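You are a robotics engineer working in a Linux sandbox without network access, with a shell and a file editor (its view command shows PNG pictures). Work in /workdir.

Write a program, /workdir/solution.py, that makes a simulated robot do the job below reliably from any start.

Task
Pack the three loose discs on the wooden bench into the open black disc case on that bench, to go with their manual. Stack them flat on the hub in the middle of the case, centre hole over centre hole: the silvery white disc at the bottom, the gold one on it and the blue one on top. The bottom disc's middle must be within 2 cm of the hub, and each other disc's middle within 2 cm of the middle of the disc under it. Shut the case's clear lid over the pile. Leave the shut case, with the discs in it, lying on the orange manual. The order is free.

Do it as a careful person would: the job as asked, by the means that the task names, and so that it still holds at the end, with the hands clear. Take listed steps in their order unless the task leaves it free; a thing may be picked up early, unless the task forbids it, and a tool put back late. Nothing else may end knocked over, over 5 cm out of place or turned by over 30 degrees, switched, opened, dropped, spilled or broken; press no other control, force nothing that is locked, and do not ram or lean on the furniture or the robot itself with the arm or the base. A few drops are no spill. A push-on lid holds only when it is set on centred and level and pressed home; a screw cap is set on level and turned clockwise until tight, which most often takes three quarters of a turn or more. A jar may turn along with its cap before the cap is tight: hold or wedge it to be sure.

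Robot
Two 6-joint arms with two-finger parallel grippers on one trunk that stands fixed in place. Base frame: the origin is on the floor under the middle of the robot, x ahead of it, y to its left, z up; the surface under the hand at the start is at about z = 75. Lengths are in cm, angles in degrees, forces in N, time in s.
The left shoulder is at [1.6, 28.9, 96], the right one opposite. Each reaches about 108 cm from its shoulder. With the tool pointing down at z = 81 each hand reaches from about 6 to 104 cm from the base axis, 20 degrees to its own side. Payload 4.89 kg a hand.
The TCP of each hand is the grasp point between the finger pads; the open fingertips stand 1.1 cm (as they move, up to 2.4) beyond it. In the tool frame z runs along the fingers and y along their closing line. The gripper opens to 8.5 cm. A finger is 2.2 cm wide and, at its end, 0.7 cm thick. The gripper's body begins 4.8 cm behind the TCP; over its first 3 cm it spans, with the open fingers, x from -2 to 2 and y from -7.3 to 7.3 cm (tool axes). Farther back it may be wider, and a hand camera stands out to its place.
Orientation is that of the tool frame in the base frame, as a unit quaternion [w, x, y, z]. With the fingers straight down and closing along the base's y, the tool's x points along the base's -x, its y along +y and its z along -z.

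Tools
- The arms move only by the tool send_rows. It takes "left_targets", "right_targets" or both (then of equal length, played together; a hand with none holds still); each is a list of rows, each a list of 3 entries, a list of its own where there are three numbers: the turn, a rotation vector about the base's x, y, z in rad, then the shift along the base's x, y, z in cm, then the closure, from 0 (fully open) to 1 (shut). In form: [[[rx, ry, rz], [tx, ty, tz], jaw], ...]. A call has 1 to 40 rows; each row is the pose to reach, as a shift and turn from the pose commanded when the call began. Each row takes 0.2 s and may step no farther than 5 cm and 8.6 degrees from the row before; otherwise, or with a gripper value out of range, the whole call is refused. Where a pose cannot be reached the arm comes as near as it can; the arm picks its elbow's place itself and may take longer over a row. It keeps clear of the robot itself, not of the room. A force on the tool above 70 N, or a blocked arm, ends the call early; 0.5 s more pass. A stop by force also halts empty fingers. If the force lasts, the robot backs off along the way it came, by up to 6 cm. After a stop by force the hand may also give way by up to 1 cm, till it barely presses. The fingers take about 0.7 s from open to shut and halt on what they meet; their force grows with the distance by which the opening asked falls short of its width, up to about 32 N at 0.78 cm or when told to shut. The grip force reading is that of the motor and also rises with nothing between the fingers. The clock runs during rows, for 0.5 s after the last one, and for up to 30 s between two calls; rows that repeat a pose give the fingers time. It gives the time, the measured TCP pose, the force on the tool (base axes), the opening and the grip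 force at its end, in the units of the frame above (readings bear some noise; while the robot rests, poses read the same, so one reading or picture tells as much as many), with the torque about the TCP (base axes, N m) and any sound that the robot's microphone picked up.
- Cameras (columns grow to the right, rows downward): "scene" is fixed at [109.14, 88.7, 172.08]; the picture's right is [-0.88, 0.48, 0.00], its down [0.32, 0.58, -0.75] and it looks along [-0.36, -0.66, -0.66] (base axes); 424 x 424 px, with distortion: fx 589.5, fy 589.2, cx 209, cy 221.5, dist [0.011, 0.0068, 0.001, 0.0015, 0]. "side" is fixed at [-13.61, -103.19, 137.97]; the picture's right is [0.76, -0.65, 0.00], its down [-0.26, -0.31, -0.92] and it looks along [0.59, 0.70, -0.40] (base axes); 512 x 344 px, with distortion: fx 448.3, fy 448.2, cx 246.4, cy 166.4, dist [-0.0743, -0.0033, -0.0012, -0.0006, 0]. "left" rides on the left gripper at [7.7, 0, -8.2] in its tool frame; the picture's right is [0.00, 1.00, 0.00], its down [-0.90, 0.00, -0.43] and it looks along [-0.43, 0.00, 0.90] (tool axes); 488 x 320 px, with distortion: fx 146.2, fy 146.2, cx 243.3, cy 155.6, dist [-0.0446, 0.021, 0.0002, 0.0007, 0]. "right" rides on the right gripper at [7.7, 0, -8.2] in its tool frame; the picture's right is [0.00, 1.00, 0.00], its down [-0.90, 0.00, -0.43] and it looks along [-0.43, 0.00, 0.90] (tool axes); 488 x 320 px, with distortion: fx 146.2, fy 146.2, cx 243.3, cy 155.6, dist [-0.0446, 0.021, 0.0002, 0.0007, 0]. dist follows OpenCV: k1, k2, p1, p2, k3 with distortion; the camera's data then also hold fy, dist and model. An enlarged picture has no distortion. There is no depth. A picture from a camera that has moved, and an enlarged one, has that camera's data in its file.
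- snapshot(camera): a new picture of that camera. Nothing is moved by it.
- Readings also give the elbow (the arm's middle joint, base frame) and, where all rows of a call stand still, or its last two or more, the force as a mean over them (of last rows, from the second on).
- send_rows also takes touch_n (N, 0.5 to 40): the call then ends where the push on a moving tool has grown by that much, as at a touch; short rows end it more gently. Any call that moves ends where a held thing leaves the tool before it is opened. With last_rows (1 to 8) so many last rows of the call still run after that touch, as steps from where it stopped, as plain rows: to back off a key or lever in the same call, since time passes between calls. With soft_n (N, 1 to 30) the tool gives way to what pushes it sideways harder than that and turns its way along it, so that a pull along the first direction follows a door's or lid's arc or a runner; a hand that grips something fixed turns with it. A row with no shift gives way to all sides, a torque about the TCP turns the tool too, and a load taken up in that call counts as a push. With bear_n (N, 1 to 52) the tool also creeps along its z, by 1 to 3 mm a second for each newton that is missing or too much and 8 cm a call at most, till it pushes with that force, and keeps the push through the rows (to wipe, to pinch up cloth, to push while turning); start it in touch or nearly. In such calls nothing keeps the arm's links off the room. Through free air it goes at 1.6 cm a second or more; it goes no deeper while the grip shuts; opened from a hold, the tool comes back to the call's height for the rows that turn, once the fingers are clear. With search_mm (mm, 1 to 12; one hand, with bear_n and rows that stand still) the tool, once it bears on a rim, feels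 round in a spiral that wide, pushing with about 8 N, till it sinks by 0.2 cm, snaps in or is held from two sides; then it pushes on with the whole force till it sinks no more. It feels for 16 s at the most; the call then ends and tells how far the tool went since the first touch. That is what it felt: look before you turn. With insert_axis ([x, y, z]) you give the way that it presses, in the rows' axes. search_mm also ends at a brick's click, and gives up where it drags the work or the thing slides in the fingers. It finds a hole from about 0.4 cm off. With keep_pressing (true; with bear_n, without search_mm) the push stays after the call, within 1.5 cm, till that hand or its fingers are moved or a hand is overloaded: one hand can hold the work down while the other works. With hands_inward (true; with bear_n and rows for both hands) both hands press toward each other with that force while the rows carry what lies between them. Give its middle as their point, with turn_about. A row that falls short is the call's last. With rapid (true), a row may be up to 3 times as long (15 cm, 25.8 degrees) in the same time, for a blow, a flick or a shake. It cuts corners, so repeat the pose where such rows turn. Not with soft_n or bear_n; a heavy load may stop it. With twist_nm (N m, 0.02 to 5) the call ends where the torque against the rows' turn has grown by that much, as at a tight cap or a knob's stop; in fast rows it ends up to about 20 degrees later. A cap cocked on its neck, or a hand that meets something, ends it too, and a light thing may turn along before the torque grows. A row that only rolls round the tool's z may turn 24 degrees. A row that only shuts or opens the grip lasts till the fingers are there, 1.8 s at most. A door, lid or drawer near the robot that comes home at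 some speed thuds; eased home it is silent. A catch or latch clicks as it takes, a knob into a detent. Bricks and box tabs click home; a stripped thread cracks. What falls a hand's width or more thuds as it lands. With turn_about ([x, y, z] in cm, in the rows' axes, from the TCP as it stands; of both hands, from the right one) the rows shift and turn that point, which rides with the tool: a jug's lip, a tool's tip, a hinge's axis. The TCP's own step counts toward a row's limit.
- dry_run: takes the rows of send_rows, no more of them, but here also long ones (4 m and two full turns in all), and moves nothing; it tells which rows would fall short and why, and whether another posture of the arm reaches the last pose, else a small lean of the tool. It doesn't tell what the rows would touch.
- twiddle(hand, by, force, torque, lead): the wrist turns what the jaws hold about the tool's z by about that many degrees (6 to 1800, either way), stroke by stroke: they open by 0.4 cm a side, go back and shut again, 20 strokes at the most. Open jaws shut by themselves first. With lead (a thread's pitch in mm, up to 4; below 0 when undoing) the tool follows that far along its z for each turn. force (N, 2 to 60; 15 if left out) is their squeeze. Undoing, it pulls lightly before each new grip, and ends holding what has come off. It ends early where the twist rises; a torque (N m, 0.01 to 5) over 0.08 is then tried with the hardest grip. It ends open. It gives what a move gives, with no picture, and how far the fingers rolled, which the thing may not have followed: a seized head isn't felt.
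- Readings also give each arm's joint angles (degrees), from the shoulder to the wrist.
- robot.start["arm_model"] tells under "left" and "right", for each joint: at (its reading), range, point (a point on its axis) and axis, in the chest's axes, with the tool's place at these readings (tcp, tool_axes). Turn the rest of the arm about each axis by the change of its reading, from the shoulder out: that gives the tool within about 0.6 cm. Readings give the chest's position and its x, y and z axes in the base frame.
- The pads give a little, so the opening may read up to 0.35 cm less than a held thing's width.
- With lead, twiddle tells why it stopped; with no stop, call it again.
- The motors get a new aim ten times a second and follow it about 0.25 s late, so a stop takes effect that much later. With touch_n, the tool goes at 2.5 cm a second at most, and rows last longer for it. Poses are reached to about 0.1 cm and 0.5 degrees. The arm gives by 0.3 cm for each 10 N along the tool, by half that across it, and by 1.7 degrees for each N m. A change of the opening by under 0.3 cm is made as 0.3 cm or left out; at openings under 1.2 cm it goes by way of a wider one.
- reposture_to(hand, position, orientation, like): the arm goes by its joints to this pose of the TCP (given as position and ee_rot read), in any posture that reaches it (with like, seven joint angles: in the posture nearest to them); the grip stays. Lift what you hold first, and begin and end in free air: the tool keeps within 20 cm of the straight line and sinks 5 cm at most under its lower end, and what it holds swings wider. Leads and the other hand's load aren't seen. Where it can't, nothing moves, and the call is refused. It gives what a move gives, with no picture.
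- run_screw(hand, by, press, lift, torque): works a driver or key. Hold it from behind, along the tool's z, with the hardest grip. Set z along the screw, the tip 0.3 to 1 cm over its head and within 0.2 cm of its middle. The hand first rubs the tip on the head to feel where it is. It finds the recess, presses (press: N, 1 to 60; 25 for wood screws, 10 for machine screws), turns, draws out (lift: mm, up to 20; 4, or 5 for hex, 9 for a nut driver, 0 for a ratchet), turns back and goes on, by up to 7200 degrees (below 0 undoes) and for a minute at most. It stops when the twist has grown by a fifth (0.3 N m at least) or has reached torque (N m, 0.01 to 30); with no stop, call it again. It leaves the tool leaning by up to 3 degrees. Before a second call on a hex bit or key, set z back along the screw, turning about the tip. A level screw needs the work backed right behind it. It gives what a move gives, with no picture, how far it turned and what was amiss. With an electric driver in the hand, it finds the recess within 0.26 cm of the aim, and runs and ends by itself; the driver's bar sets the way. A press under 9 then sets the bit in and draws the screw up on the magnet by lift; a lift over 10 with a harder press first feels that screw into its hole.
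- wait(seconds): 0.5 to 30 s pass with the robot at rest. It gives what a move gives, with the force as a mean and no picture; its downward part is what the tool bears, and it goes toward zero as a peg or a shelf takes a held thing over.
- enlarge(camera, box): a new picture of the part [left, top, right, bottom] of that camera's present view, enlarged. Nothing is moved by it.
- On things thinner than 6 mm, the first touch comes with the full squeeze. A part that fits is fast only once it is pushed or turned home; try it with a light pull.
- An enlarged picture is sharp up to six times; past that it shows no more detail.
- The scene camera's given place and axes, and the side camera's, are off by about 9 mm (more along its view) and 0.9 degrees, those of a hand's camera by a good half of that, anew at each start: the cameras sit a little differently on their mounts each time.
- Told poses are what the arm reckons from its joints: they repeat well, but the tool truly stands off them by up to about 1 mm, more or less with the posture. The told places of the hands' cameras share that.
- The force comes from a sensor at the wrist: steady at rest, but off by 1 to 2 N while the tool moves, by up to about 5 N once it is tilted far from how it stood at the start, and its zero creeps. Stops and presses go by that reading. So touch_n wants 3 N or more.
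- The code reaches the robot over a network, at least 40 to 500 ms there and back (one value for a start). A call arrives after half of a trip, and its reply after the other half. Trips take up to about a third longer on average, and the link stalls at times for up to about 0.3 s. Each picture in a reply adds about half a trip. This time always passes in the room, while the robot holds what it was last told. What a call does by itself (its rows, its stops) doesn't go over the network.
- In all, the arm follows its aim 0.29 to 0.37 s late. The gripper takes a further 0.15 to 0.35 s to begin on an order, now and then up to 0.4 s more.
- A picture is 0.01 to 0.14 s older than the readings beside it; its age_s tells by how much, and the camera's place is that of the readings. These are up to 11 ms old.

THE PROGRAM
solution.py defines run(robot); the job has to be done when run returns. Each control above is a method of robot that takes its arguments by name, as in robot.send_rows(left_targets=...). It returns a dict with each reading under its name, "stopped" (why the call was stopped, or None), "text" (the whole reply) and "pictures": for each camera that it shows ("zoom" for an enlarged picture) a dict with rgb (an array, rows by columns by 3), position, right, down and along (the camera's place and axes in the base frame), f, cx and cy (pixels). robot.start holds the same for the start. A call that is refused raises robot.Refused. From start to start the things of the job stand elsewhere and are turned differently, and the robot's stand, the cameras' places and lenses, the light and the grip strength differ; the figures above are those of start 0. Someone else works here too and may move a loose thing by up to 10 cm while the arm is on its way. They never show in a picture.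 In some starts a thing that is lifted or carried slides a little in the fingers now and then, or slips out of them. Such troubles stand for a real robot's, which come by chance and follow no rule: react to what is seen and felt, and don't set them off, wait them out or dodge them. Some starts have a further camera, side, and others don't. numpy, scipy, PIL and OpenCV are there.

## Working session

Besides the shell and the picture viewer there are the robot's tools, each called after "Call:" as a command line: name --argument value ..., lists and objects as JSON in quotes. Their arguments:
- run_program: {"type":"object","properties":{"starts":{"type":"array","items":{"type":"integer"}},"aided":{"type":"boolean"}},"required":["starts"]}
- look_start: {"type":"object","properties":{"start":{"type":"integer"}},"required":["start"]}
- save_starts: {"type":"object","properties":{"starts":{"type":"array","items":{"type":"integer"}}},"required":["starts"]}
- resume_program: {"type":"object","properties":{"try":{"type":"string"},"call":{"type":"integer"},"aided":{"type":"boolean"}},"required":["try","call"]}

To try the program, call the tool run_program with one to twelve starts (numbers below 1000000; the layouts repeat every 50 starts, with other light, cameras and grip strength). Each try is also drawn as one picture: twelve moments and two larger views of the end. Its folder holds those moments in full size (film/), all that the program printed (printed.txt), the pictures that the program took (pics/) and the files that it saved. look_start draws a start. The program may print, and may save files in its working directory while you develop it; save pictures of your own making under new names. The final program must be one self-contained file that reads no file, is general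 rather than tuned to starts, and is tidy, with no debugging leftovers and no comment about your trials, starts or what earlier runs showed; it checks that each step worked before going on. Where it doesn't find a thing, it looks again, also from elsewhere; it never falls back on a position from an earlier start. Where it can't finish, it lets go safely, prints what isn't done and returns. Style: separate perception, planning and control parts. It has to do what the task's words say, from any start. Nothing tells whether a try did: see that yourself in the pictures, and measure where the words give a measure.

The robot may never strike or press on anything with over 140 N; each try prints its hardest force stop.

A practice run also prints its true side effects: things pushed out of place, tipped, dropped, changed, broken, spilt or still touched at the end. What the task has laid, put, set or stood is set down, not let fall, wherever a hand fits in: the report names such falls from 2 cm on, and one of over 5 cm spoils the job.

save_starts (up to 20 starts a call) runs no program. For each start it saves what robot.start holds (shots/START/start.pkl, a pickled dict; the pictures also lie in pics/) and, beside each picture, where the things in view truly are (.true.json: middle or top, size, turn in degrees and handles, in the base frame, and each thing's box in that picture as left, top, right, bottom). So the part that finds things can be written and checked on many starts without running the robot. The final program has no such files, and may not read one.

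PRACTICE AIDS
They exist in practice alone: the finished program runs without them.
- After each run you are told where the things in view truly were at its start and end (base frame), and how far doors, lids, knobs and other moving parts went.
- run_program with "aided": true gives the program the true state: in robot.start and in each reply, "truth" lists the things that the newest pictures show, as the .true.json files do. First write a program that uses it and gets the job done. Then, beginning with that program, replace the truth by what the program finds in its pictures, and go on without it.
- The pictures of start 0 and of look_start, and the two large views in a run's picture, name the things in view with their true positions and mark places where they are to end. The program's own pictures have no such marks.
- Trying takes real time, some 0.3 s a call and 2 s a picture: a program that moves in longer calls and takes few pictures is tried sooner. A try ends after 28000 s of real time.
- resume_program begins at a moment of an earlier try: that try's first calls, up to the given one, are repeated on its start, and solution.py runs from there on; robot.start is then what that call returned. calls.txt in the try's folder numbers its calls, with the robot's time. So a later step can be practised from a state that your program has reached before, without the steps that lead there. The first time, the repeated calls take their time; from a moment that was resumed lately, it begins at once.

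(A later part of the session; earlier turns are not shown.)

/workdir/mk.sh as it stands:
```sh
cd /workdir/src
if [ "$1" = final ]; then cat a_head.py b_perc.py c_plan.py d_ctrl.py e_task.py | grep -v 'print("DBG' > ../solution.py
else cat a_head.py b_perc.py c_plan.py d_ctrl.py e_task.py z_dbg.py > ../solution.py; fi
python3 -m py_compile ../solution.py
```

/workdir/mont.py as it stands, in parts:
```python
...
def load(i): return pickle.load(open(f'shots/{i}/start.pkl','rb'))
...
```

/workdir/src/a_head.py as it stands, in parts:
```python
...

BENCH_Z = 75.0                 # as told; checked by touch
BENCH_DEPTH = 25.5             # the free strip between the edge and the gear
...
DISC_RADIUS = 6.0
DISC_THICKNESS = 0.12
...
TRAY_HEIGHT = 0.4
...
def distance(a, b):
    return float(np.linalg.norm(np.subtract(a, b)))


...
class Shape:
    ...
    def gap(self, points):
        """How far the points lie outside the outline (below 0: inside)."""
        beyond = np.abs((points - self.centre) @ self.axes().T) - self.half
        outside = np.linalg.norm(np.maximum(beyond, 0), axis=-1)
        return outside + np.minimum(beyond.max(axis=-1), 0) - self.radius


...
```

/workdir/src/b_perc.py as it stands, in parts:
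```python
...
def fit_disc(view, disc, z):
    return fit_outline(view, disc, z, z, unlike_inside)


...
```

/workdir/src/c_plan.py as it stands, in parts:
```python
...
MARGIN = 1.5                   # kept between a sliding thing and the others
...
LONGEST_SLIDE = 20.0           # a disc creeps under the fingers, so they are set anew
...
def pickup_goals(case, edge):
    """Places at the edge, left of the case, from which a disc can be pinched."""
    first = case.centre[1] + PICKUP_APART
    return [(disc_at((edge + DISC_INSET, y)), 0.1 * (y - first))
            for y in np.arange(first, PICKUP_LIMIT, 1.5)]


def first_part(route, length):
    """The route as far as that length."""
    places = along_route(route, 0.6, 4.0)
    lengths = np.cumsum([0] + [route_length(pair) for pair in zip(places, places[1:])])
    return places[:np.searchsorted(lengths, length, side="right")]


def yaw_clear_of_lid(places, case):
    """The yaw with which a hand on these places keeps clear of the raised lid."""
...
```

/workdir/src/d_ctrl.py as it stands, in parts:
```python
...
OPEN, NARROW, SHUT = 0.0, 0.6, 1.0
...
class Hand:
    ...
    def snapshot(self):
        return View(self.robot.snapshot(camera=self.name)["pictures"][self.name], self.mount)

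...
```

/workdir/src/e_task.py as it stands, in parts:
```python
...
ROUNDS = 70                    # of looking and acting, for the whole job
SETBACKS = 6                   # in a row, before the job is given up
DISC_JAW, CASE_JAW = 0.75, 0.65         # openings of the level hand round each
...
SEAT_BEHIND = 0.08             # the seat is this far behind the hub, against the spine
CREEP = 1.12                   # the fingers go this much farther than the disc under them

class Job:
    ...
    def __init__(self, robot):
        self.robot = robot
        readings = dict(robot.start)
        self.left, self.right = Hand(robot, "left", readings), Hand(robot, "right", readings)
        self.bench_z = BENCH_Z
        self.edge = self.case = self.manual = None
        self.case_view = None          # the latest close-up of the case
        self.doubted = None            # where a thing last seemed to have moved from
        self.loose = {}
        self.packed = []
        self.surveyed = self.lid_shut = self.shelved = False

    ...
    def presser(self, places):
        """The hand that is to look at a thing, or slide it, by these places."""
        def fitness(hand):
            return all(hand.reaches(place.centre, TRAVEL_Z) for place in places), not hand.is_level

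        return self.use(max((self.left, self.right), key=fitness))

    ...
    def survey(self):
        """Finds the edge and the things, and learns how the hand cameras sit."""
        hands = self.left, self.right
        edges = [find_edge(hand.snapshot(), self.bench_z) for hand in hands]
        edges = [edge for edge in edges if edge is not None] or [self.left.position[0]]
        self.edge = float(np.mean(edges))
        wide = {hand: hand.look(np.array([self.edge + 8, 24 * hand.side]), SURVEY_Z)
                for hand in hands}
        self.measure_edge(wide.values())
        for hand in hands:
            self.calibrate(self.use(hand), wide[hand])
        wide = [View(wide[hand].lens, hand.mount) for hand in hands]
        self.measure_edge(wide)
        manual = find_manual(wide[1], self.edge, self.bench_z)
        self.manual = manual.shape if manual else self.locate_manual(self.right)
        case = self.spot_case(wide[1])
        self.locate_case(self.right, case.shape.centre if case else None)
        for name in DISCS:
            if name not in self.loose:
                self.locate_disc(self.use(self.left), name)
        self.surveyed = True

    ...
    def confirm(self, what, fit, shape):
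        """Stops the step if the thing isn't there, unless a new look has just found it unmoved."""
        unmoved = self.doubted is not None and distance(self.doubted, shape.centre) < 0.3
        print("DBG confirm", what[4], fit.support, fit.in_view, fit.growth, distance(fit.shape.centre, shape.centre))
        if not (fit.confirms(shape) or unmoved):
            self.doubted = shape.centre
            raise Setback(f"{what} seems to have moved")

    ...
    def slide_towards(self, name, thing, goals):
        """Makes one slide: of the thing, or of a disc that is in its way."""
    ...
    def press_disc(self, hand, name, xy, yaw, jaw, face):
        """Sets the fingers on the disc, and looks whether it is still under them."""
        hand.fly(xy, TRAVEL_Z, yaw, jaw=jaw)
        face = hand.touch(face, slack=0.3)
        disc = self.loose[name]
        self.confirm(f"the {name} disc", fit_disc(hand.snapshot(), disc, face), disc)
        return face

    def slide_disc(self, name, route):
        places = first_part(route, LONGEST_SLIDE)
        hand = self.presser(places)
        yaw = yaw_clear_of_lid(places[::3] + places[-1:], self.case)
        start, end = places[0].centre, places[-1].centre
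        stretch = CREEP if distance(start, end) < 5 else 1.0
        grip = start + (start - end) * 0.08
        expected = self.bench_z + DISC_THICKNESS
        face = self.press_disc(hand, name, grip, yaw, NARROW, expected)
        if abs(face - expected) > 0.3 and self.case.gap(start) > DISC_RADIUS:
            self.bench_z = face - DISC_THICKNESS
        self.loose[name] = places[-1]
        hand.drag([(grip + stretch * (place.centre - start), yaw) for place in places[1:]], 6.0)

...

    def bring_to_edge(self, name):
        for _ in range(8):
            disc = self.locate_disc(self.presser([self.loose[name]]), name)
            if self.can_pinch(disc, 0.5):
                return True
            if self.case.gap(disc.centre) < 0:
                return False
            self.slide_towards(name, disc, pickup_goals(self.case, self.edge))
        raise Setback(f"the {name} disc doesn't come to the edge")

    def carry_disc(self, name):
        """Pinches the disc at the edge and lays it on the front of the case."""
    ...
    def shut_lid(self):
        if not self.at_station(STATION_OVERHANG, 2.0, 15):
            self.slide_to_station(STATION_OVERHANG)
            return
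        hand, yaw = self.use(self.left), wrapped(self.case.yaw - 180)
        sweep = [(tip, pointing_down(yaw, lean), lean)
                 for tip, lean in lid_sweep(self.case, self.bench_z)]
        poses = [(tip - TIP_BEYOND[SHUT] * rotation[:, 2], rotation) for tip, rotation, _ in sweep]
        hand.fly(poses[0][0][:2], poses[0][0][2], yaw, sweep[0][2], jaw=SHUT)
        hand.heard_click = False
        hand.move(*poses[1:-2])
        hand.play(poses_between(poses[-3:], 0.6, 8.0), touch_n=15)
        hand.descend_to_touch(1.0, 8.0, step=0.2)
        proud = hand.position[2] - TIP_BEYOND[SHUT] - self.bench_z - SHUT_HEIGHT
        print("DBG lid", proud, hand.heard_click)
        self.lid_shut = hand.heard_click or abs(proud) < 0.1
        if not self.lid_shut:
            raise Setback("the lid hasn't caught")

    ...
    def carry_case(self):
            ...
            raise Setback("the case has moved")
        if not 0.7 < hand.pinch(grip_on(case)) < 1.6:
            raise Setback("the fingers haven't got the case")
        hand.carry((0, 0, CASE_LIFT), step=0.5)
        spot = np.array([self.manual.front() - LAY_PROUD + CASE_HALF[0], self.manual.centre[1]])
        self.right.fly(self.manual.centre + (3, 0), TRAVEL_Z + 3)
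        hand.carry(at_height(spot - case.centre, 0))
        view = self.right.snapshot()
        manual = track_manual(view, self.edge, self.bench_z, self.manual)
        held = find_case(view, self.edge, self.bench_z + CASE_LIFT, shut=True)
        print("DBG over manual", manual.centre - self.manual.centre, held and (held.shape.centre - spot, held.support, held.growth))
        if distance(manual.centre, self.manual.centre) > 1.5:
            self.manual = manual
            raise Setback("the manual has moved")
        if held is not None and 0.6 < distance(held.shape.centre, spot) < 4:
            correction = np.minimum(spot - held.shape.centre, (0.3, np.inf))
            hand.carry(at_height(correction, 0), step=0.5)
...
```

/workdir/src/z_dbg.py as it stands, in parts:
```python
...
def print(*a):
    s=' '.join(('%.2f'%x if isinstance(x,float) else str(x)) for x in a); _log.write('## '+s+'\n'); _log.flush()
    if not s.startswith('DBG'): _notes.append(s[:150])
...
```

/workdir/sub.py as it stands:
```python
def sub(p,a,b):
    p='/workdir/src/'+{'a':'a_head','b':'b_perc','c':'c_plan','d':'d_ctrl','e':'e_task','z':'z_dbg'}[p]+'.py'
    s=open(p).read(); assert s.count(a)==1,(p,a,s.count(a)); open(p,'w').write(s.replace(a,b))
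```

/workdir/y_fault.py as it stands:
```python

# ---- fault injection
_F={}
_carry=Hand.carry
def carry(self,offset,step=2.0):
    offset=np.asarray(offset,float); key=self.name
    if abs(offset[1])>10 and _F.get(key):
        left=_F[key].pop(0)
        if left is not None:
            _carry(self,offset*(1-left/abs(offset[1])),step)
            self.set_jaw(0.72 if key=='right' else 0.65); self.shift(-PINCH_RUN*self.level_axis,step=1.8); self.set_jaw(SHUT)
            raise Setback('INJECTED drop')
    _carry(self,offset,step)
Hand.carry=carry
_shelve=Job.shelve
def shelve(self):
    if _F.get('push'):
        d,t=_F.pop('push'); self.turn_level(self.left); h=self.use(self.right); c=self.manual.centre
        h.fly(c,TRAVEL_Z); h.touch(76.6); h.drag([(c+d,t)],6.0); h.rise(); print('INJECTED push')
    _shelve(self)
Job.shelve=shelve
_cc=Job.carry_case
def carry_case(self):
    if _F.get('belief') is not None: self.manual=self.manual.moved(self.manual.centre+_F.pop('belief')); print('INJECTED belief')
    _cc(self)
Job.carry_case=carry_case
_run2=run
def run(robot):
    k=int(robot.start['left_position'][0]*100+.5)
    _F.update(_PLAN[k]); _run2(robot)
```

```bash
cd /workdir; ls runs | tail -30; grep -n -E "Setback|DBG case|DBG confirm|FAULT|DBG seat" runs/017_start19/log.txt | cut -c1-200
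```

```text
011_start7
011_start8
011_start9
012_start1
012_start12
013_start102
013_start103
013_start104
013_start105
013_start106
013_start107
013_start108
013_start109
014_start108
015_start101
015_start103
015_start108
015_start109
016_start110
016_start111
016_start113
016_start114
016_start115
016_start116
016_start117
016_start118
017_start19
017_start20
017_start21
017_start22
24:## DBG case 3.24 1.00 -0.06 [ 71.84 -11.54] 52.42
29:## DBG case 3.73 1.00 -0.05 [ 71.83 -11.62] 52.79
33:## DBG confirm c 0.64 0.73 -0.14 0.08
36:## DBG confirm c 0.55 0.62 -0.06 0.03
39:## DBG confirm c 0.53 0.54 -0.05 0.06
42:## DBG case top error 0.02
44:## DBG confirm c 0.42 0.42 0.00 0.12
49:## DBG case 5.88 1.00 -0.04 [ 63.19 -13.93] 176.04
60:## DBG confirm s 0.18 0.55 -0.47 0.61
61:## Setback: the silver disc seems to have moved
66:## DBG case 5.88 0.99 -0.05 [ 63.18 -13.95] 176.05
73:## DBG confirm s 0.49 0.49 0.01 0.05
81:## DBG confirm s 0.46 0.47 0.02 0.02
93:## DBG case 6.12 1.00 -0.05 [ 63.16 -13.94] 176.09
98:## Setback: INJECTED drop
102:## DBG case 3.69 0.80 -0.04 [ 63.16 -13.92] 175.93
109:## DBG confirm s 0.45 0.45 0.03 0.14
117:## DBG confirm s 0.40 0.47 -0.05 0.06
125:## Setback: the silver disc has moved
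132:## DBG case 4.72 0.96 -0.24 [61.23 -9.4 ] 168.75
136:## DBG confirm c 0.62 0.73 -0.38 0.27
139:## DBG confirm c 0.57 0.62 -0.33 0.20
142:## DBG confirm c 0.49 0.54 -0.39 0.27
145:## DBG case top error -0.74
147:## DBG confirm c 0.34 0.42 -0.55 0.49
148:## Setback: the fingers didn't come down in the case
153:## DBG case 4.88 0.95 -0.23 [61.24 -9.37] 168.82
157:## DBG confirm c 0.64 0.73 -0.39 0.27
160:## DBG confirm c 0.57 0.62 -0.35 0.21
163:## DBG confirm c 0.49 0.53 -0.39 0.28
166:## Setback: nothing lies under the fingers
171:## DBG case 4.74 0.97 -0.23 [61.22 -9.38] 168.82
175:## DBG confirm c 0.62 0.73 -0.38 0.29
178:## DBG confirm c 0.59 0.62 -0.35 0.20
181:## DBG confirm c 0.48 0.53 -0.38 0.26
184:## DBG case top error -0.73
186:## DBG confirm c 0.35 0.42 -0.54 0.44
187:## Setback: the fingers didn't come down in the case
```

```bash
cd /workdir; sed -n 90,190p runs/017_start19/log.txt | grep -v -E '^[0-9]+ (snap|enla) [^<]*$' | cut -c1-220; ls runs/017_start19
```

```text
77 send pack/carry_disc/locate_case/search/look/fly t146 l n10 p[66.18,-13.91,94.95] F[-0.9,0.4,0.2] w8.52
## DBG case 6.12 1.00 -0.05 [ 63.16 -13.94] 176.09
80 send pack/carry_disc/carry/carry/shift t149 r n8 p[53.2,-6.28,76.68] F[0.5,-1.1,0.2] w0.16 <S ([58.9,-4.7,76.6],-165.0,0)>
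81 send pack/carry_disc/carry/set_jaw t151 r n3 p[53.2,-6.28,76.67] F[0.4,-1.0,0.1] w2.4 <S ([58.9,-4.7,75.6],-165.0,5)>
82 send pack/carry_disc/carry/shift t152 r n5 p[50.71,-8.86,76.67] F[0.8,-1.1,-0.1] w2.4
83 send pack/carry_disc/carry/set_jaw t154 r n3 p[50.71,-8.86,76.67] F[0.8,-1.1,-0.1] w0.0
## Setback: INJECTED drop
84 send review_case/presser/use/park/stand_before/shift t156 r n7 p[50.62,-20.7,75.6] F[0.3,-1.1,0.3] w0.0
## DBG case 3.69 0.80 -0.04 [ 63.16 -13.92] 175.93
87 send pack/bring_to_edge/locate_disc/search/look/fly t159 l n8 p[61.86,-4.67,95.05] F[-0.5,-0.4,-0.4] w8.52
89 send pack/bring_to_edge/slide_towards/slide_disc/press_disc/fly t162 l n6 p[58.85,-5.35,95.03] F[-1.0,0.8,-0.4] w3.36
90 send pack/bring_to_edge/slide_towards/slide_disc/press_disc/touch/sink t164 l n7 p[58.87,-5.34,78.49] F[-1.2,0.1,-0.2] w3.36
91 send pack/bring_to_edge/slide_towards/slide_disc/press_disc/touch/descend_to_touch t166 l n8 p[58.87,-5.36,78.28] F[-0.5,0.5,1.5] w3.36 TOUCH <S ([58.9,-4.7,75.8],-165.0,0)>
## DBG confirm s 0.45 0.45 0.03 0.14
93 send pack/bring_to_edge/slide_towards/slide_disc/drag t170 l n17 p[59.17,1.91,78.19] F[-1.1,-1.5,4.4] w3.4 <S ([59.9,1.6,75.6],177.0,5)> <L 101> <C ([61.0,-9.0,75.4],158.0,0)>
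94 send pack/bring_to_edge/locate_disc/search/look/fly t172 l n10 p[62.08,2.68,94.74] F[-1.1,0.3,-0.3] w8.52
96 send pack/bring_to_edge/slide_towards/slide_disc/press_disc/fly t175 l n6 p[59.95,1.41,94.99] F[-0.8,0.3,0.2] w3.44
97 send pack/bring_to_edge/slide_towards/slide_disc/press_disc/touch/sink t177 l n7 p[59.93,1.42,78.53] F[-0.9,0.1,-0.1] w3.44
98 send pack/bring_to_edge/slide_towards/slide_disc/press_disc/touch/descend_to_touch t178 l n8 p[59.95,1.43,78.22] F[-0.5,0.6,0.6] w3.44 TOUCH
## DBG confirm s 0.40 0.47 -0.05 0.06
100 send pack/bring_to_edge/slide_towards/slide_disc/drag t180 l n7 p[59.16,2.53,78.15] F[0.2,-1.7,6.1] w3.52 <S ([59.2,2.6,75.6],176.0,5)> <C ([60.1,-8.0,75.4],157.0,0)>
101 send pack/bring_to_edge/presser/use/park/stand_before/shift t182 r n4 p[50.69,-20.78,76.38] F[0.2,-1.3,0.0] w0.0
102 send pack/bring_to_edge/locate_disc/search/look/fly t185 l n10 p[62.02,2.61,94.71] F[-1.2,-0.1,-0.1] w8.52
104 send pack/carry_disc/stand_before/shift t188 r n10 p[50.95,-1.71,75.92] F[0.6,-1.3,0.5] w2.08 <S ([60.2,3.8,75.6],177.0,5)> <C ([60.4,-6.7,75.4],150.0,0)>
105 send pack/carry_disc/locate_disc/search/look/fly t190 l n6 p[62.18,2.5,95.0] F[-0.9,0.7,-0.1] w8.52
## Setback: the silver disc has moved
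107 send review_case/presser/use/park/stand_before/shift t193 r n10 p[50.72,-20.73,76.36] F[0.5,-0.8,0.2] w2.08 <S ([60.2,3.7,75.1],177.0,0)> <L 102> <C ([61.4,-9.5,75.4],168.0,0)>
108 send review_case/locate_case/search/look/fly t195 l n10 p[66.12,-13.91,95.0] F[-1.0,0.6,0.0] w8.52
110 send review_case/locate_case/search/look/fly t198 l n6 p[64.19,-9.66,95.01] F[-0.8,0.8,-0.4] w8.52
## DBG case 4.72 0.96 -0.24 [61.23 -9.4 ] 168.75
113 send pack/slide_to_station/slide_towards/slide_case/fly t200 l n6 p[60.76,-9.29,94.96] F[-0.6,1.0,0.1] w8.52
114 send pack/slide_to_station/slide_towards/slide_case/sink t202 l n4 p[60.78,-9.27,90.55] F[-0.7,-0.1,0.0] w8.52
## DBG confirm c 0.62 0.73 -0.38 0.27
116 send pack/slide_to_station/slide_towards/slide_case/sink t204 l n4 p[60.77,-9.3,85.93] F[-1.0,0.8,0.5] w8.52
## DBG confirm c 0.57 0.62 -0.33 0.20
118 send pack/slide_to_station/slide_towards/slide_case/sink t205 l n3 p[60.76,-9.27,82.04] F[-0.7,0.0,0.1] w8.52
## DBG confirm c 0.49 0.54 -0.39 0.27
120 send pack/slide_to_station/slide_towards/slide_case/touch/sink t206 l n3 p[60.76,-9.31,78.33] F[-1.4,0.1,-0.2] w8.52
121 send pack/slide_to_station/slide_towards/slide_case/touch/descend_to_touch t209 l n7 p[60.76,-9.32,76.51] F[-0.3,0.0,0.8] w8.52 TOUCH
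## DBG case top error -0.74
## DBG confirm c 0.34 0.42 -0.55 0.49
## Setback: the fingers didn't come down in the case
123 send clear_hands/withdraw/rise t211 l n7 p[60.72,-9.28,95.02] F[-1.0,-0.2,-0.9] w8.52
124 send review_case/locate_case/search/look/fly t213 l n6 p[64.28,-9.36,95.01] F[-1.3,0.0,-0.6] w8.52
## DBG case 4.88 0.95 -0.23 [61.24 -9.37] 168.82
127 send pack/slide_to_station/slide_towards/slide_case/fly t216 l n6 p[60.75,-9.32,94.92] F[-0.3,0.2,-0.2] w8.52
128 send pack/slide_to_station/slide_towards/slide_case/sink t217 l n4 p[60.75,-9.29,90.57] F[-0.5,0.0,-0.6] w8.52
## DBG confirm c 0.64 0.73 -0.39 0.27
130 send pack/slide_to_station/slide_towards/slide_case/sink t219 l n4 p[60.74,-9.33,85.93] F[-1.0,0.1,0.4] w8.52
## DBG confirm c 0.57 0.62 -0.35 0.21
132 send pack/slide_to_station/slide_towards/slide_case/sink t220 l n3 p[60.71,-9.29,82.04] F[-1.2,0.3,0.1] w8.52
## DBG confirm c 0.49 0.53 -0.39 0.28
134 send pack/slide_to_station/slide_towards/slide_case/touch/sink t222 l n3 p[60.69,-9.29,78.35] F[-0.7,0.4,-0.4] w8.52
135 send pack/slide_to_station/slide_towards/slide_case/touch/descend_to_touch t224 l n7 p[60.7,-9.33,76.51] F[-1.3,0.5,3.3] w8.52
## Setback: nothing lies under the fingers
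136 send clear_hands/withdraw/rise t226 l n7 p[60.74,-9.37,94.88] F[-0.7,0.9,-0.7] w8.52
137 send review_case/locate_case/search/look/fly t228 l n6 p[64.23,-9.34,94.91] F[-1.2,0.4,-0.3] w8.52
## DBG case 4.74 0.97 -0.23 [61.22 -9.38] 168.82
140 send pack/slide_to_station/slide_towards/slide_case/fly t231 l n6 p[60.76,-9.26,95.08] F[-0.6,0.4,-0.6] w8.52
141 send pack/slide_to_station/slide_towards/slide_case/sink t232 l n4 p[60.69,-9.22,90.47] F[-1.1,0.1,-0.2] w8.52
## DBG confirm c 0.62 0.73 -0.38 0.29
143 send pack/slide_to_station/slide_towards/slide_case/sink t234 l n4 p[60.73,-9.26,86.0] F[-0.8,0.4,-0.3] w8.52
## DBG confirm c 0.59 0.62 -0.35 0.20
145 send pack/slide_to_station/slide_towards/slide_case/sink t235 l n3 p[60.77,-9.29,82.01] F[-1.2,0.4,-0.1] w8.52
## DBG confirm c 0.48 0.53 -0.38 0.26
147 send pack/slide_to_station/slide_towards/slide_case/touch/sink t237 l n3 p[60.76,-9.29,78.32] F[-0.2,-0.4,-0.3] w8.52
148 send pack/slide_to_station/slide_towards/slide_case/touch/descend_to_touch t239 l n7 p[60.74,-9.28,76.52] F[-0.9,0.8,0.8] w8.52 TOUCH
## DBG case top error -0.73
## DBG confirm c 0.35 0.42 -0.54 0.44
## Setback: the fingers didn't come down in the case
150 send clear_hands/withdraw/rise t241 l n7 p[60.72,-9.28,94.96] F[-1.1,0.5,-0.9] w8.52
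## Not done: the silver disc isn't packed; the gold disc isn't packed; the blue disc isn't packed; the lid isn't shut; the case isn't laid on the manual.
calls.txt
film
film.png
log.txt
pics
printed.txt
solution.py
```

```bash
cd /workdir; python3 - <<'E'
import json,glob,collections
c=collections.Counter()
for f in glob.glob('shots/*/pics/*scene*.true.json'):
    t=json.load(open(f))
    t=t if isinstance(t,list) else t.get('things',t)
    for x in t:
        if 'disc' in x['name'] and 'case' not in x['name'] and 'centre' in x: c[x['centre'][2]]+=1
print(c)
E
ls shots | tr '\n' ' '; cat sub.py; cat sm.py
```

```text
Counter({75.1: 240})
0 1 10 11 12 13 14 15 16 17 18 19 2 20 21 22 23 24 25 26 27 28 29 3 30 31 32 33 34 35 36 37 38 39 4 5 50 51 52 53 54 55 56 57 58 59 6 60 61 62 63 64 65 66 67 68 69 7 70 71 72 73 74 75 76 77 78 79 8 80 81 82 83 84 85 86 87 88 89 9 def sub(p,a,b):
    p='/workdir/src/'+{'a':'a_head','b':'b_perc','c':'c_plan','d':'d_ctrl','e':'e_task','z':'z_dbg'}[p]+'.py'
    s=open(p).read(); assert s.count(a)==1,(p,a,s.count(a)); open(p,'w').write(s.replace(a,b))
import sys,glob,re,numpy as np
for f in sorted(glob.glob(f'runs/{sys.argv[1]}*/log.txt')):
    L=open(f).read().split('\n'); g=lambda k:[l[len('## DBG '+k):] for l in L if l.startswith('## DBG '+k)]
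    num=lambda s:[float(x) for x in re.findall(r'-?\d+\.?\d*',s.replace('float64',''))]
    seat=' '.join('%.2f'%num(s)[0] if abs(num(s)[0])<3 else '|' for s in g('seat'))
    conf=[[0,0]+num(s) for s in g('confirm c')]; pr=[[0]+num(s) for s in g('confirm ') if s[0]!='c']
    cs=[num(s) for s in g('case ') if 'top' not in s]
    cor=[max(abs(np.array(num(s)))) for s in g('disc correction')]
    stops=[l[:70] for l in L if 'STOP' in l]
    print(f.split('/')[1][4:], 'seat',seat,'conf %.2f press %s sup %.2f ev %.1f cor %.1f'%(min(c[2]/c[3] for c in conf),['%.2f'%x for x in sorted(p[1]/p[2] for p in pr)[:2]],min(c[1] for c in cs),min(abs(c[0]) for c in cs),max(cor)),'lid',g('lid'),'over',[np.round(num(s)[:5],1).tolist() for s in g('over manual')],g('unpacked'),stops)
```

```bash
cd /workdir; cp -r src src_v2; python3 - <<'E'
from sub import sub
import re
sub('e','''        places = first_part(route, LONGEST_SLIDE)
        hand = self.presser(places)
        yaw = yaw_clear_of_lid(places[::3] + places[-1:], self.case)
        start, end = places[0].centre, places[-1].centre
        stretch = CREEP if distance(start, end) < 5 else 1.0
        grip = start + (start - end) * 0.08
        expected = self.bench_z + DISC_THICKNESS
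        face = self.press_disc(hand, name, grip, yaw, NARROW, expected)
        if abs(face - expected) > 0.3 and self.case.gap(start) > DISC_RADIUS:
            self.bench_z = face - DISC_THICKNESS
        self.loose[name] = places[-1]
''','''        """A disc that leans on the case is drawn by its low side, so that the case stays."""
        leans = self.leans_on_case(route[0])
        places = first_part(route, DISC_RADIUS + MARGIN if leans else LONGEST_SLIDE)
        start, end = places[0].centre, places[-1].centre
        stretch = CREEP if distance(start, end) < 5 else 1.0
        grip = start + (end - start) * (LOW_SIDE / distance(start, end) if leans else -0.08)
        hand = self.presser(places)
        yaw = yaw_clear_of_lid(places[::3] + places[-1:], self.case)
        self.press_disc(hand, name, grip, yaw, SHUT if leans else NARROW,
                        self.bench_z + DISC_THICKNESS + TRAY_HEIGHT * leans)
        self.loose[name] = places[-1]
''')
sub('e','''        self.confirm(f"the {name} disc", fit_disc(hand.snapshot(), disc, face), disc)
        return face
''','''        self.confirm(f"the {name} disc", fit_disc(hand.snapshot(), disc, face), disc)

    def leans_on_case(self, disc):
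        return self.case.gap(disc.centre) < DISC_RADIUS - 0.3
''')
sub('e','''            self.slide_towards(name, disc, pickup_goals(self.case, self.edge))
''','''            self.slide_towards(name, disc, pickup_goals(self.case, self.edge))
            if self.leans_on_case(disc):
                return False
''')
sub('e','''    def bring_to_edge(self, name):
''','''    def bring_to_edge(self, name):
        """True once it can be pinched; False where the case has to be looked at first."""
''')
sub('e','''SETBACKS = 6 ''','''SETBACKS = 8 ''')
sub('e','''CREEP = 1.12 ''','''LOW_SIDE = 3.8                 # from a leaning disc's middle to where it is pressed
CREEP = 1.12 ''')
sub('e','''        self.bench_z = BENCH_Z
''','')
sub('a','BENCH_Z = 75.0                 # as told; checked by touch','BENCH_Z = 75.0')
for f in 'b_perc c_plan e_task'.split():
    p=f'src/{f}.py'; s=open(p).read()
    for fn in ('find_edge','find_manual','track_manual','lid_sweep'):
        s=re.sub(r'(%s\((?:[^()]|\(\))*?), (?:self\.)?bench_z'%fn, r'\1', s)
    s=s.replace('self.bench_z','BENCH_Z').replace('bench_z','BENCH_Z')
    open(p,'w').write(s)
E
diff -r src_v2 src | grep '^>' | cut -c1-130
```

```text
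> BENCH_Z = 75.0
> def find_edge(view):
>     places, tints, clear = view.plan(35.0, 90.0, BENCH_Z)
>     points = at_height(np.column_stack([np.full_like(ys, rough), ys]), BENCH_Z)
> def find_manual(view, edge):
>     top = BENCH_Z + MANUAL_HEIGHT
> def track_manual(view, edge, manual):
>     places, orange, wooden = orange_and_wood(view, edge, BENCH_Z + MANUAL_HEIGHT)
> def lid_sweep(case):
>     pivot = at_height(case.point(-PIVOT_BEHIND, -3.0), BENCH_Z + PIVOT_HEIGHT)
> SETBACKS = 8                   # in a row, before the job is given up
> LOW_SIDE = 3.8                 # from a leaning disc's middle to where it is pressed
>                     hand.descend_to_touch(max(hand.position[2] - BENCH_Z - 0.15, 0.01), 3.0)
>         return np.array([self.edge - 1.8, WAITING_Y[hand.name], BENCH_Z + 0.6])
>         if hand.position[2] > BENCH_Z + 5:
>         edges = [find_edge(hand.snapshot()) for hand in hands]
>         manual = find_manual(wide[1], self.edge)
>         edges = [edge for edge in (find_edge(view) for view in views) if edge]
>         found = find_discs(view, self.edge, BENCH_Z + DISC_THICKNESS)
>         return BENCH_Z + MANUAL_HEIGHT * self.on_manual()
>                              lambda view: find_manual(view, self.edge), guess)
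> 
>     def leans_on_case(self, disc):
>         return self.case.gap(disc.centre) < DISC_RADIUS - 0.3
>         """A disc that leans on the case is drawn by its low side, so that the case stays."""
>         leans = self.leans_on_case(route[0])
>         places = first_part(route, DISC_RADIUS + MARGIN if leans else LONGEST_SLIDE)
>         grip = start + (end - start) * (LOW_SIDE / distance(start, end) if leans else -0.08)
>         hand = self.presser(places)
>         yaw = yaw_clear_of_lid(places[::3] + places[-1:], self.case)
>         self.press_disc(hand, name, grip, yaw, SHUT if leans else NARROW,
>                         BENCH_Z + DISC_THICKNESS + TRAY_HEIGHT * leans)
>         """True once it can be pinched; False where the case has to be looked at first."""
>             if self.leans_on_case(disc):
>                 return False
>             return np.array([x, disc.centre[1], BENCH_Z + 0.15])
>         held = find_discs(self.left.snapshot(), self.edge, BENCH_Z + DISC_LIFT).get(name)
>         hand.carry((0, 0, BENCH_Z + CASE_HEIGHT + 0.15 - hand.position[2]), step=0.5)
>         rim = BENCH_Z + CASE_HEIGHT + DISC_THICKNESS
>                  for tip, lean in lid_sweep(self.case)]
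>         proud = hand.position[2] - TIP_BEYOND[SHUT] - BENCH_Z - SHUT_HEIGHT
>         top = self.right.touch(BENCH_Z + MANUAL_HEIGHT)
>             return at_height(corner, BENCH_Z + 0.6)
>         manual = track_manual(view, self.edge, self.manual)
>         held = find_case(view, self.edge, BENCH_Z + CASE_LIFT, shut=True)
>         manual = track_manual(hand.snapshot(), self.edge, self.manual)
```

```bash
cd /workdir; bash mk.sh; python3 - <<'E'
import pickle
k={}
for s in (19,23,24,25):
    st=pickle.load(open(f'shots/{s}/start.pkl','rb')); k[s]=int(st['left_position'][0]*100+.5)
print(k)
plan={k[19]:dict(right=[9.0,None,4.5],left=[10.0]),
      k[23]:dict(right=[11.5,None,7.4,None,8.3,None],left=[16.0]),
      k[24]:dict(right=[6.7,None,10.2,None,2.5,None],left=[5.0]),
      k[25]:dict(right=[5.5,None,12.2,None,9.5,None],left=[13.0])}
open('solution.py','a').write(open('y_fault.py').read()+f'\n_PLAN={plan!r}\n')
E
python3 -m py_compile solution.py
```

```text
{19: 6077, 23: 6406, 24: 6639, 25: 6861}
```

Call:
run_program --starts '[19,23,24,25]' --aided true

```text
start 19: the program ran to its end; ended at 686 s after 383 calls; force stops 0; side effects: none; picture: runs/018_start19/film.png
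truly, at the start (base frame, cm): blank silver disc middle [73.9, 7.3, 75.1], turned -165.0 degrees; silver disc case top [72.1, -11.3, 75.4], turned 57.0 degrees; blank gold disc middle [64.3, 21.7, 75.1], turned 0.0 degrees; library disc middle [69.1, 47.9, 75.1], turned 106.0 degrees; silver disc case lid middle [67.4, -17.4, 82.6], turned to 100.0 degrees (shut 0.0, open 120.0); silver disc case middle [71.8, -11.7, 75.4], turned 52.0 degrees; manual middle [60.7, -45.0, 75.8], turned -90.0 degrees; tape stop key middle [86.3, 19.3, 80.2], slid to -0.0 (shut 0.0, open 0.4); tape volume knob middle [83.5, 18.3, 77.9], turned to 135.0 degrees (shut 0.0, open 270.0); tape play key middle [86.3, 23.5, 80.2], slid to -0.0 (shut 0.0, open 0.4); tape rewind key middle [86.3, 27.7, 80.2], slid to -0.0 (shut 0.0, open 0.4); rechargeable battery middle [86.0, -32.5, 75.7], turned -85.0 degrees; high a piano key middle [88.2, -17.9, 78.0], turned to -0.0 degrees (shut 0.0, open 4.0); high b piano key middle [88.8, -20.2, 78.0], turned to -0.0 degrees (shut 0.0, open 4.0); top c piano key middle [89.2, -22.3, 78.0], turned to -0.0 degrees (shut 0.0, open 4.0); high g piano key middle [88.2, -15.7, 78.0], turned to -0.0 degrees (shut 0.0, open 4.0)
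truly, at the end (base frame, cm): blank silver disc middle [60.1, -45.0, 77.1], turned -160.0 degrees; silver disc case top [60.0, -45.0, 77.0], turned -175.0 degrees; blank gold disc middle [60.0, -45.1, 77.2], turned 0.0 degrees; library disc middle [60.1, -45.1, 77.3], turned 105.0 degrees; silver disc case lid middle [59.8, -45.0, 77.5], turned to -0.0 degrees (shut 0.0, open 120.0); silver disc case middle [60.5, -45.0, 77.0], turned -180.0 degrees; manual middle [60.7, -45.0, 75.8], turned -90.0 degrees; rechargeable battery middle [86.0, -32.5, 75.7], turned -85.0 degrees; battery charger middle [89.7, -41.0, 76.4], turned -90.0 degrees; trinket dish middle [90.0, -52.0, 76.2], turned -90.0 degrees; tape volume knob middle [83.5, 18.3, 77.9], turned to 135.0 degrees (shut 0.0, open 270.0); rechargeable battery middle [90.0, -32.5, 75.7], turned -97.0 degrees; tape stop key middle [86.3, 19.3, 80.2], slid to -0.0 (shut 0.0, open 0.4); metronome arm middle [99.0, -52.5, 88.5], turned to 0.0 degrees (shut 0.0, open 35.0); tape play key middle [86.3, 23.5, 80.2], slid to -0.0 (shut 0.0, open 0.4); top c piano key middle [89.2, -22.3, 78.0], turned to -0.0 degrees (shut 0.0, open 4.0)
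truly, parts that move: silver disc case lid turns from 0 (shut) to 120 (open) degrees: 100 at the start, -0 to 101.3 on the way, -0 at the end; tape stop key slides from 0 (shut) to 4 (open) mm: -0 at the start, -0 to -0 on the way, -0 at the end; tape volume knob turns from 0 (shut) to 270 (open) degrees: 135 at the start, 135 to 135 on the way, 135 at the end; tape play key slides from 0 (shut) to 4 (open) mm: -0 at the start, -0 to -0 on the way, -0 at the end; tape rewind key slides from 0 (shut) to 4 (open) mm: -0 at the start, -0 to -0 on the way, -0 at the end; high a piano key turns from 0 (shut) to 4 (open) degrees: -0 at the start, -0 to -0 on the way, -0 at the end; high b piano key turns from 0 (shut) to 4 (open) degrees: -0 at the start, -0 to -0 on the way, -0 at the end; top c piano key turns from 0 (shut) to 4 (open) degrees: -0 at the start, -0 to -0 on the way, -0 at the end
Setback: the case seems to have moved | Setback: INJECTED drop | Setback: INJECTED drop | Setback: INJECTED drop | The discs are in the shut case, which lies on the manual. real 516

start 23: the program ran to its end; ended at 1409 s after 785 calls; force stops 0; side effects: none; picture: runs/018_start23/film.png
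truly, at the start (base frame, cm): blank silver disc middle [66.8, 11.6, 75.1], turned -85.0 degrees; silver disc case top [70.8, -4.7, 75.4], turned 89.0 degrees; blank gold disc middle [75.0, 32.9, 75.1], turned -121.0 degrees; library disc middle [69.0, 55.0, 75.1], turned 149.0 degrees; silver disc case lid middle [70.0, -12.4, 82.6], turned to 100.0 degrees (shut 0.0, open 120.0); silver disc case middle [70.7, -5.2, 75.4], turned 84.0 degrees; manual middle [65.7, -40.0, 75.8], turned -90.0 degrees; tape play key middle [91.3, 28.5, 80.2], slid to -0.0 (shut 0.0, open 0.4); tape rewind key middle [91.3, 32.7, 80.2], slid to -0.0 (shut 0.0, open 0.4); tape stop key middle [91.3, 24.3, 80.2], slid to -0.0 (shut 0.0, open 0.4); tape volume knob middle [88.5, 23.3, 77.9], turned to 135.0 degrees (shut 0.0, open 270.0); main fader middle [91.7, 42.8, 80.2], slid to 0.0 (shut 0.0, open 6.0); tape fader middle [91.7, 48.0, 80.2], slid to 0.0 (shut 0.0, open 6.0); rechargeable battery middle [91.0, -27.5, 75.7], turned -85.0 degrees
truly, at the end (base frame, cm): blank silver disc middle [67.6, -14.0, 75.5], turned -79.0 degrees; silver disc case top [67.6, -14.0, 75.4], turned -176.0 degrees; blank gold disc middle [67.6, -14.0, 75.6], turned -112.0 degrees; library disc middle [64.1, -4.6, 75.6], turned 150.0 degrees; silver disc case lid middle [75.6, -14.1, 82.5], turned to 102.6 degrees (shut 0.0, open 120.0); silver disc case middle [68.1, -14.0, 75.4], turned 179.0 degrees; manual middle [65.7, -40.0, 75.8], turned -90.0 degrees; low g piano key middle [93.2, 4.5, 78.0], turned to -0.0 degrees (shut 0.0, open 4.0); low a piano key middle [93.2, 2.3, 78.0], turned to -0.0 degrees (shut 0.0, open 4.0); low d piano key middle [93.2, 11.1, 78.0], turned to -0.0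 degrees (shut 0.0, open 4.0); low f piano key middle [93.8, 6.8, 78.0], turned to -0.0 degrees (shut 0.0, open 4.0); low e piano key middle [93.8, 8.7, 78.0], turned to -0.0 degrees (shut 0.0, open 4.0); low b piano key middle [93.8, 0.0, 78.0], turned to -0.0 degrees (shut 0.0, open 4.0); low c piano key middle [93.8, 13.4, 78.0], turned to -0.0 degrees (shut 0.0, open 4.0); high c piano key middle [93.8, -1.9, 78.0], turned to -0.0 degrees (shut 0.0, open 4.0); high d piano key middle [93.2, -4.2, 78.0], turned to -0.0 degrees (shut 0.0, open 4.0)
truly, parts that move: silver disc case lid turns from 0 (shut) to 120 (open) degrees: 100 at the start, 100 to 102.6 on the way, 102.6 at the end; tape play key slides from 0 (shut) to 4 (open) mm: -0 at the start, -0 to -0 on the way, -0 at the end; tape rewind key slides from 0 (shut) to 4 (open) mm: -0 at the start, -0 to -0 on the way, -0 at the end; tape stop key slides from 0 (shut) to 4 (open) mm: -0 at the start, -0 to -0 on the way, -0 at the end; tape volume knob turns from 0 (shut) to 270 (open) degrees: 135 at the start, 135 to 135 on the way, 135 at the end; main fader slides from 0 (shut) to 60 (open) mm: 0 at the start, 0 to 0 on the way, 0 at the end; tape fader slides from 0 (shut) to 60 (open) mm: 0 at the start, 0 to 0 on the way, 0 at the end; low c piano key turns from 0 (shut) to 4 (open) degrees: -0 at the start, -0 to -0 on the way, -0 at the end
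Setback: INJECTED drop | Setback: INJECTED drop | Setback: the gold disc seems to have moved | Setback: the gold disc seems to have moved | Setback: the gold disc seems to have moved | Setback: the gold disc seems to have moved | Setback: the gold disc seems to have moved | Setback: INJECTED drop | Not done: the blue disc isn't packed; the lid isn't shut; the case isn't laid on the manual. real 1202

start 24: the program ran to its end; ended at 1660 s after 785 calls; force stops 0; side effects: none; picture: runs/018_start24/film.png
truly, at the start (base frame, cm): blank silver disc middle [62.6, 5.3, 75.1], turned -97.0 degrees; silver disc case top [61.7, -12.5, 75.4], turned 44.0 degrees; blank gold disc middle [60.2, 25.1, 75.1], turned 175.0 degrees; library disc middle [65.0, 50.5, 75.1], turned 9.0 degrees; silver disc case lid middle [55.7, -17.3, 82.6], turned to 100.0 degrees (shut 0.0, open 120.0); silver disc case middle [61.3, -12.8, 75.4], turned 39.0 degrees; manual middle [55.7, -40.0, 75.8], turned -90.0 degrees; tape rewind key middle [81.3, 32.7, 80.2], slid to -0.0 (shut 0.0, open 0.4); tape play key middle [81.3, 28.5, 80.2], slid to -0.0 (shut 0.0, open 0.4); tape stop key middle [81.3, 24.3, 80.2], slid to -0.0 (shut 0.0, open 0.4); main fader middle [81.7, 42.8, 80.2], slid to 0.0 (shut 0.0, open 6.0); tape volume knob middle [78.5, 23.3, 77.9], turned to 135.0 degrees (shut 0.0, open 270.0); tape fader middle [81.7, 48.0, 80.2], slid to 0.0 (shut 0.0, open 6.0); tape player lid middle [88.8, 28.5, 80.1], turned to -0.0 degrees (shut 0.0, open 90.0); aux fader middle [81.7, 52.6, 80.2], slid to 0.0 (shut 0.0, open 6.0); low c piano key middle [83.8, 13.4, 78.0], turned to -0.0 degrees (shut 0.0, open 4.0)
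truly, at the end (base frame, cm): blank silver disc middle [57.8, -16.0, 75.5], turned -92.0 degrees; silver disc case top [57.7, -16.0, 75.4], turned -176.0 degrees; blank gold disc middle [57.7, -16.0, 75.6], turned 178.0 degrees; library disc middle [57.9, -15.9, 75.7], turned 5.0 degrees; silver disc case lid middle [57.5, -16.0, 75.9], turned to -0.0 degrees (shut 0.0, open 120.0); silver disc case middle [58.2, -16.0, 75.4], turned 179.0 degrees; manual middle [55.7, -40.0, 75.8], turned -90.0 degrees; high a piano key middle [83.2, -12.9, 78.0], turned to -0.0 degrees (shut 0.0, open 4.0); high g piano key middle [83.2, -10.7, 78.0], turned to -0.0 degrees (shut 0.0, open 4.0); high b piano key middle [83.8, -15.2, 78.0], turned to -0.0 degrees (shut 0.0, open 4.0); high f piano key middle [83.8, -8.4, 78.0], turned to -0.0 degrees (shut 0.0, open 4.0); rechargeable battery middle [81.0, -27.5, 75.7], turned -85.0 degrees; high d piano key middle [83.2, -4.2, 78.0], turned to -0.0 degrees (shut 0.0, open 4.0); high e piano key middle [83.8, -6.5, 78.0], turned to -0.0 degrees (shut 0.0, open 4.0); top c piano key middle [84.2, -17.3, 78.0], turned to -0.0 degrees (shut 0.0, open 4.0); high c piano key middle [83.8, -1.9, 78.0], turned to -0.0 degrees (shut 0.0, open 4.0)
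truly, parts that move: silver disc case lid turns from 0 (shut) to 120 (open) degrees: 100 at the start, -0 to 103.1 on the way, -0 at the end; tape rewind key slides from 0 (shut) to 4 (open) mm: -0 at the start, -0 to -0 on the way, -0 at the end; tape play key slides from 0 (shut) to 4 (open) mm: -0 at the start, -0 to -0 on the way, -0 at the end; tape stop key slides from 0 (shut) to 4 (open) mm: -0 at the start, -0 to -0 on the way, -0 at the end; main fader slides from 0 (shut) to 60 (open) mm: 0 at the start, 0 to 0 on the way, 0 at the end; tape volume knob turns from 0 (shut) to 270 (open) degrees: 135 at the start, 135 to 135 on the way, 135 at the end; tape fader slides from 0 (shut) to 60 (open) mm: 0 at the start, 0 to 0 on the way, 0 at the end; tape player lid turns from 0 (shut) to 90 (open) degrees: -0 at the start, -0 to -0 on the way, -0 at the end
Setback: INJECTED drop | Setback: the silver disc seems to have moved | Setback: the silver disc seems to have moved | Setback: the silver disc seems to have moved | Setback: the silver disc seems to have moved | Setback: the silver disc seems to have moved | Setback: the gold disc seems to have moved | Setback: INJECTED drop | Setback: INJECTED drop | Not done: the case isn't laid on the manual. real 1270

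start 25: the program ran to its end; ended at 579 s after 289 calls; force stops 0; side effects: none; picture: runs/018_start25/film.png
truly, at the start (base frame, cm): blank silver disc middle [71.9, 2.5, 75.1], turned 19.0 degrees; silver disc case top [69.6, -17.3, 75.4], turned -107.0 degrees; blank gold disc middle [66.5, 21.1, 75.1], turned 14.0 degrees; library disc middle [68.1, 41.1, 75.1], turned -34.0 degrees; silver disc case lid middle [72.5, -10.1, 82.6], turned to 100.0 degrees (shut 0.0, open 120.0); silver disc case middle [69.8, -16.8, 75.4], turned -112.0 degrees; manual middle [60.7, -45.0, 75.8], turned -90.0 degrees; tape play key middle [86.3, 23.5, 80.2], slid to -0.0 (shut 0.0, open 0.4); tape rewind key middle [86.3, 27.7, 80.2], slid to -0.0 (shut 0.0, open 0.4); tape stop key middle [86.3, 19.3, 80.2], slid to -0.0 (shut 0.0, open 0.4); tape volume knob middle [83.5, 18.3, 77.9], turned to 135.0 degrees (shut 0.0, open 270.0); main fader middle [86.7, 37.8, 80.2], slid to 0.0 (shut 0.0, open 6.0); tape player lid middle [93.8, 23.5, 80.1], turned to -0.0 degrees (shut 0.0, open 90.0); tape fader middle [86.7, 43.0, 80.2], slid to 0.0 (shut 0.0, open 6.0); low c piano key middle [88.8, 8.4, 78.0], turned to -0.0 degrees (shut 0.0, open 4.0); low d piano key middle [88.2, 6.1, 78.0], turned to -0.0 degrees (shut 0.0, open 4.0)
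truly, at the end (base frame, cm): blank silver disc middle [60.1, -45.1, 77.1], turned 18.0 degrees; silver disc case top [60.1, -45.1, 77.0], turned -174.0 degrees; blank gold disc middle [60.1, -45.1, 77.2], turned 12.0 degrees; library disc middle [60.2, -45.2, 77.3], turned -36.0 degrees; silver disc case lid middle [59.8, -45.1, 77.5], turned to -0.0 degrees (shut 0.0, open 120.0); silver disc case middle [60.6, -45.1, 77.0], turned -179.0 degrees; manual middle [60.7, -45.0, 75.8], turned -90.0 degrees; rechargeable battery middle [86.0, -32.5, 75.7], turned -85.0 degrees; battery charger middle [89.7, -41.0, 76.4], turned -90.0 degrees; tape volume knob middle [83.5, 18.3, 77.9], turned to 135.0 degrees (shut 0.0, open 270.0); trinket dish middle [90.0, -52.0, 76.2], turned -90.0 degrees; rear contact spring middle [91.6, -38.5, 77.3], slid to -0.0 (shut 0.0, open 0.4); rechargeable battery middle [90.0, -32.5, 75.7], turned -97.0 degrees; tape stop key middle [86.3, 19.3, 80.2], slid to -0.0 (shut 0.0, open 0.4); metronome arm middle [99.0, -52.5, 88.5], turned to 0.0 degrees (shut 0.0, open 35.0); tape play key middle [86.3, 23.5, 80.2], slid to -0.0 (shut 0.0, open 0.4)
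truly, parts that move: silver disc case lid turns from 0 (shut) to 120 (open) degrees: 100 at the start, -0 to 100.3 on the way, -0 at the end; tape play key slides from 0 (shut) to 4 (open) mm: -0 at the start, -0 to -0 on the way, -0 at the end; tape rewind key slides from 0 (shut) to 4 (open) mm: -0 at the start, -0 to -0 on the way, -0 at the end; tape stop key slides from 0 (shut) to 4 (open) mm: -0 at the start, -0 to -0 on the way, -0 at the end; tape volume knob turns from 0 (shut) to 270 (open) degrees: 135 at the start, 135 to 135 on the way, 135 at the end; main fader slides from 0 (shut) to 60 (open) mm: 0 at the start, 0 to 0 on the way, 0 at the end; tape player lid turns from 0 (shut) to 90 (open) degrees: -0 at the start, -0 to -0 on the way, -0 at the end; tape fader slides from 0 (shut) to 60 (open) mm: 0 at the start, 0 to 0 on the way, 0 at the end
Setback: INJECTED drop | Setback: the blue disc seems to have moved | Setback: INJECTED drop | Setback: INJECTED drop | The discs are in the shut case, which lies on the manual. real 421
```

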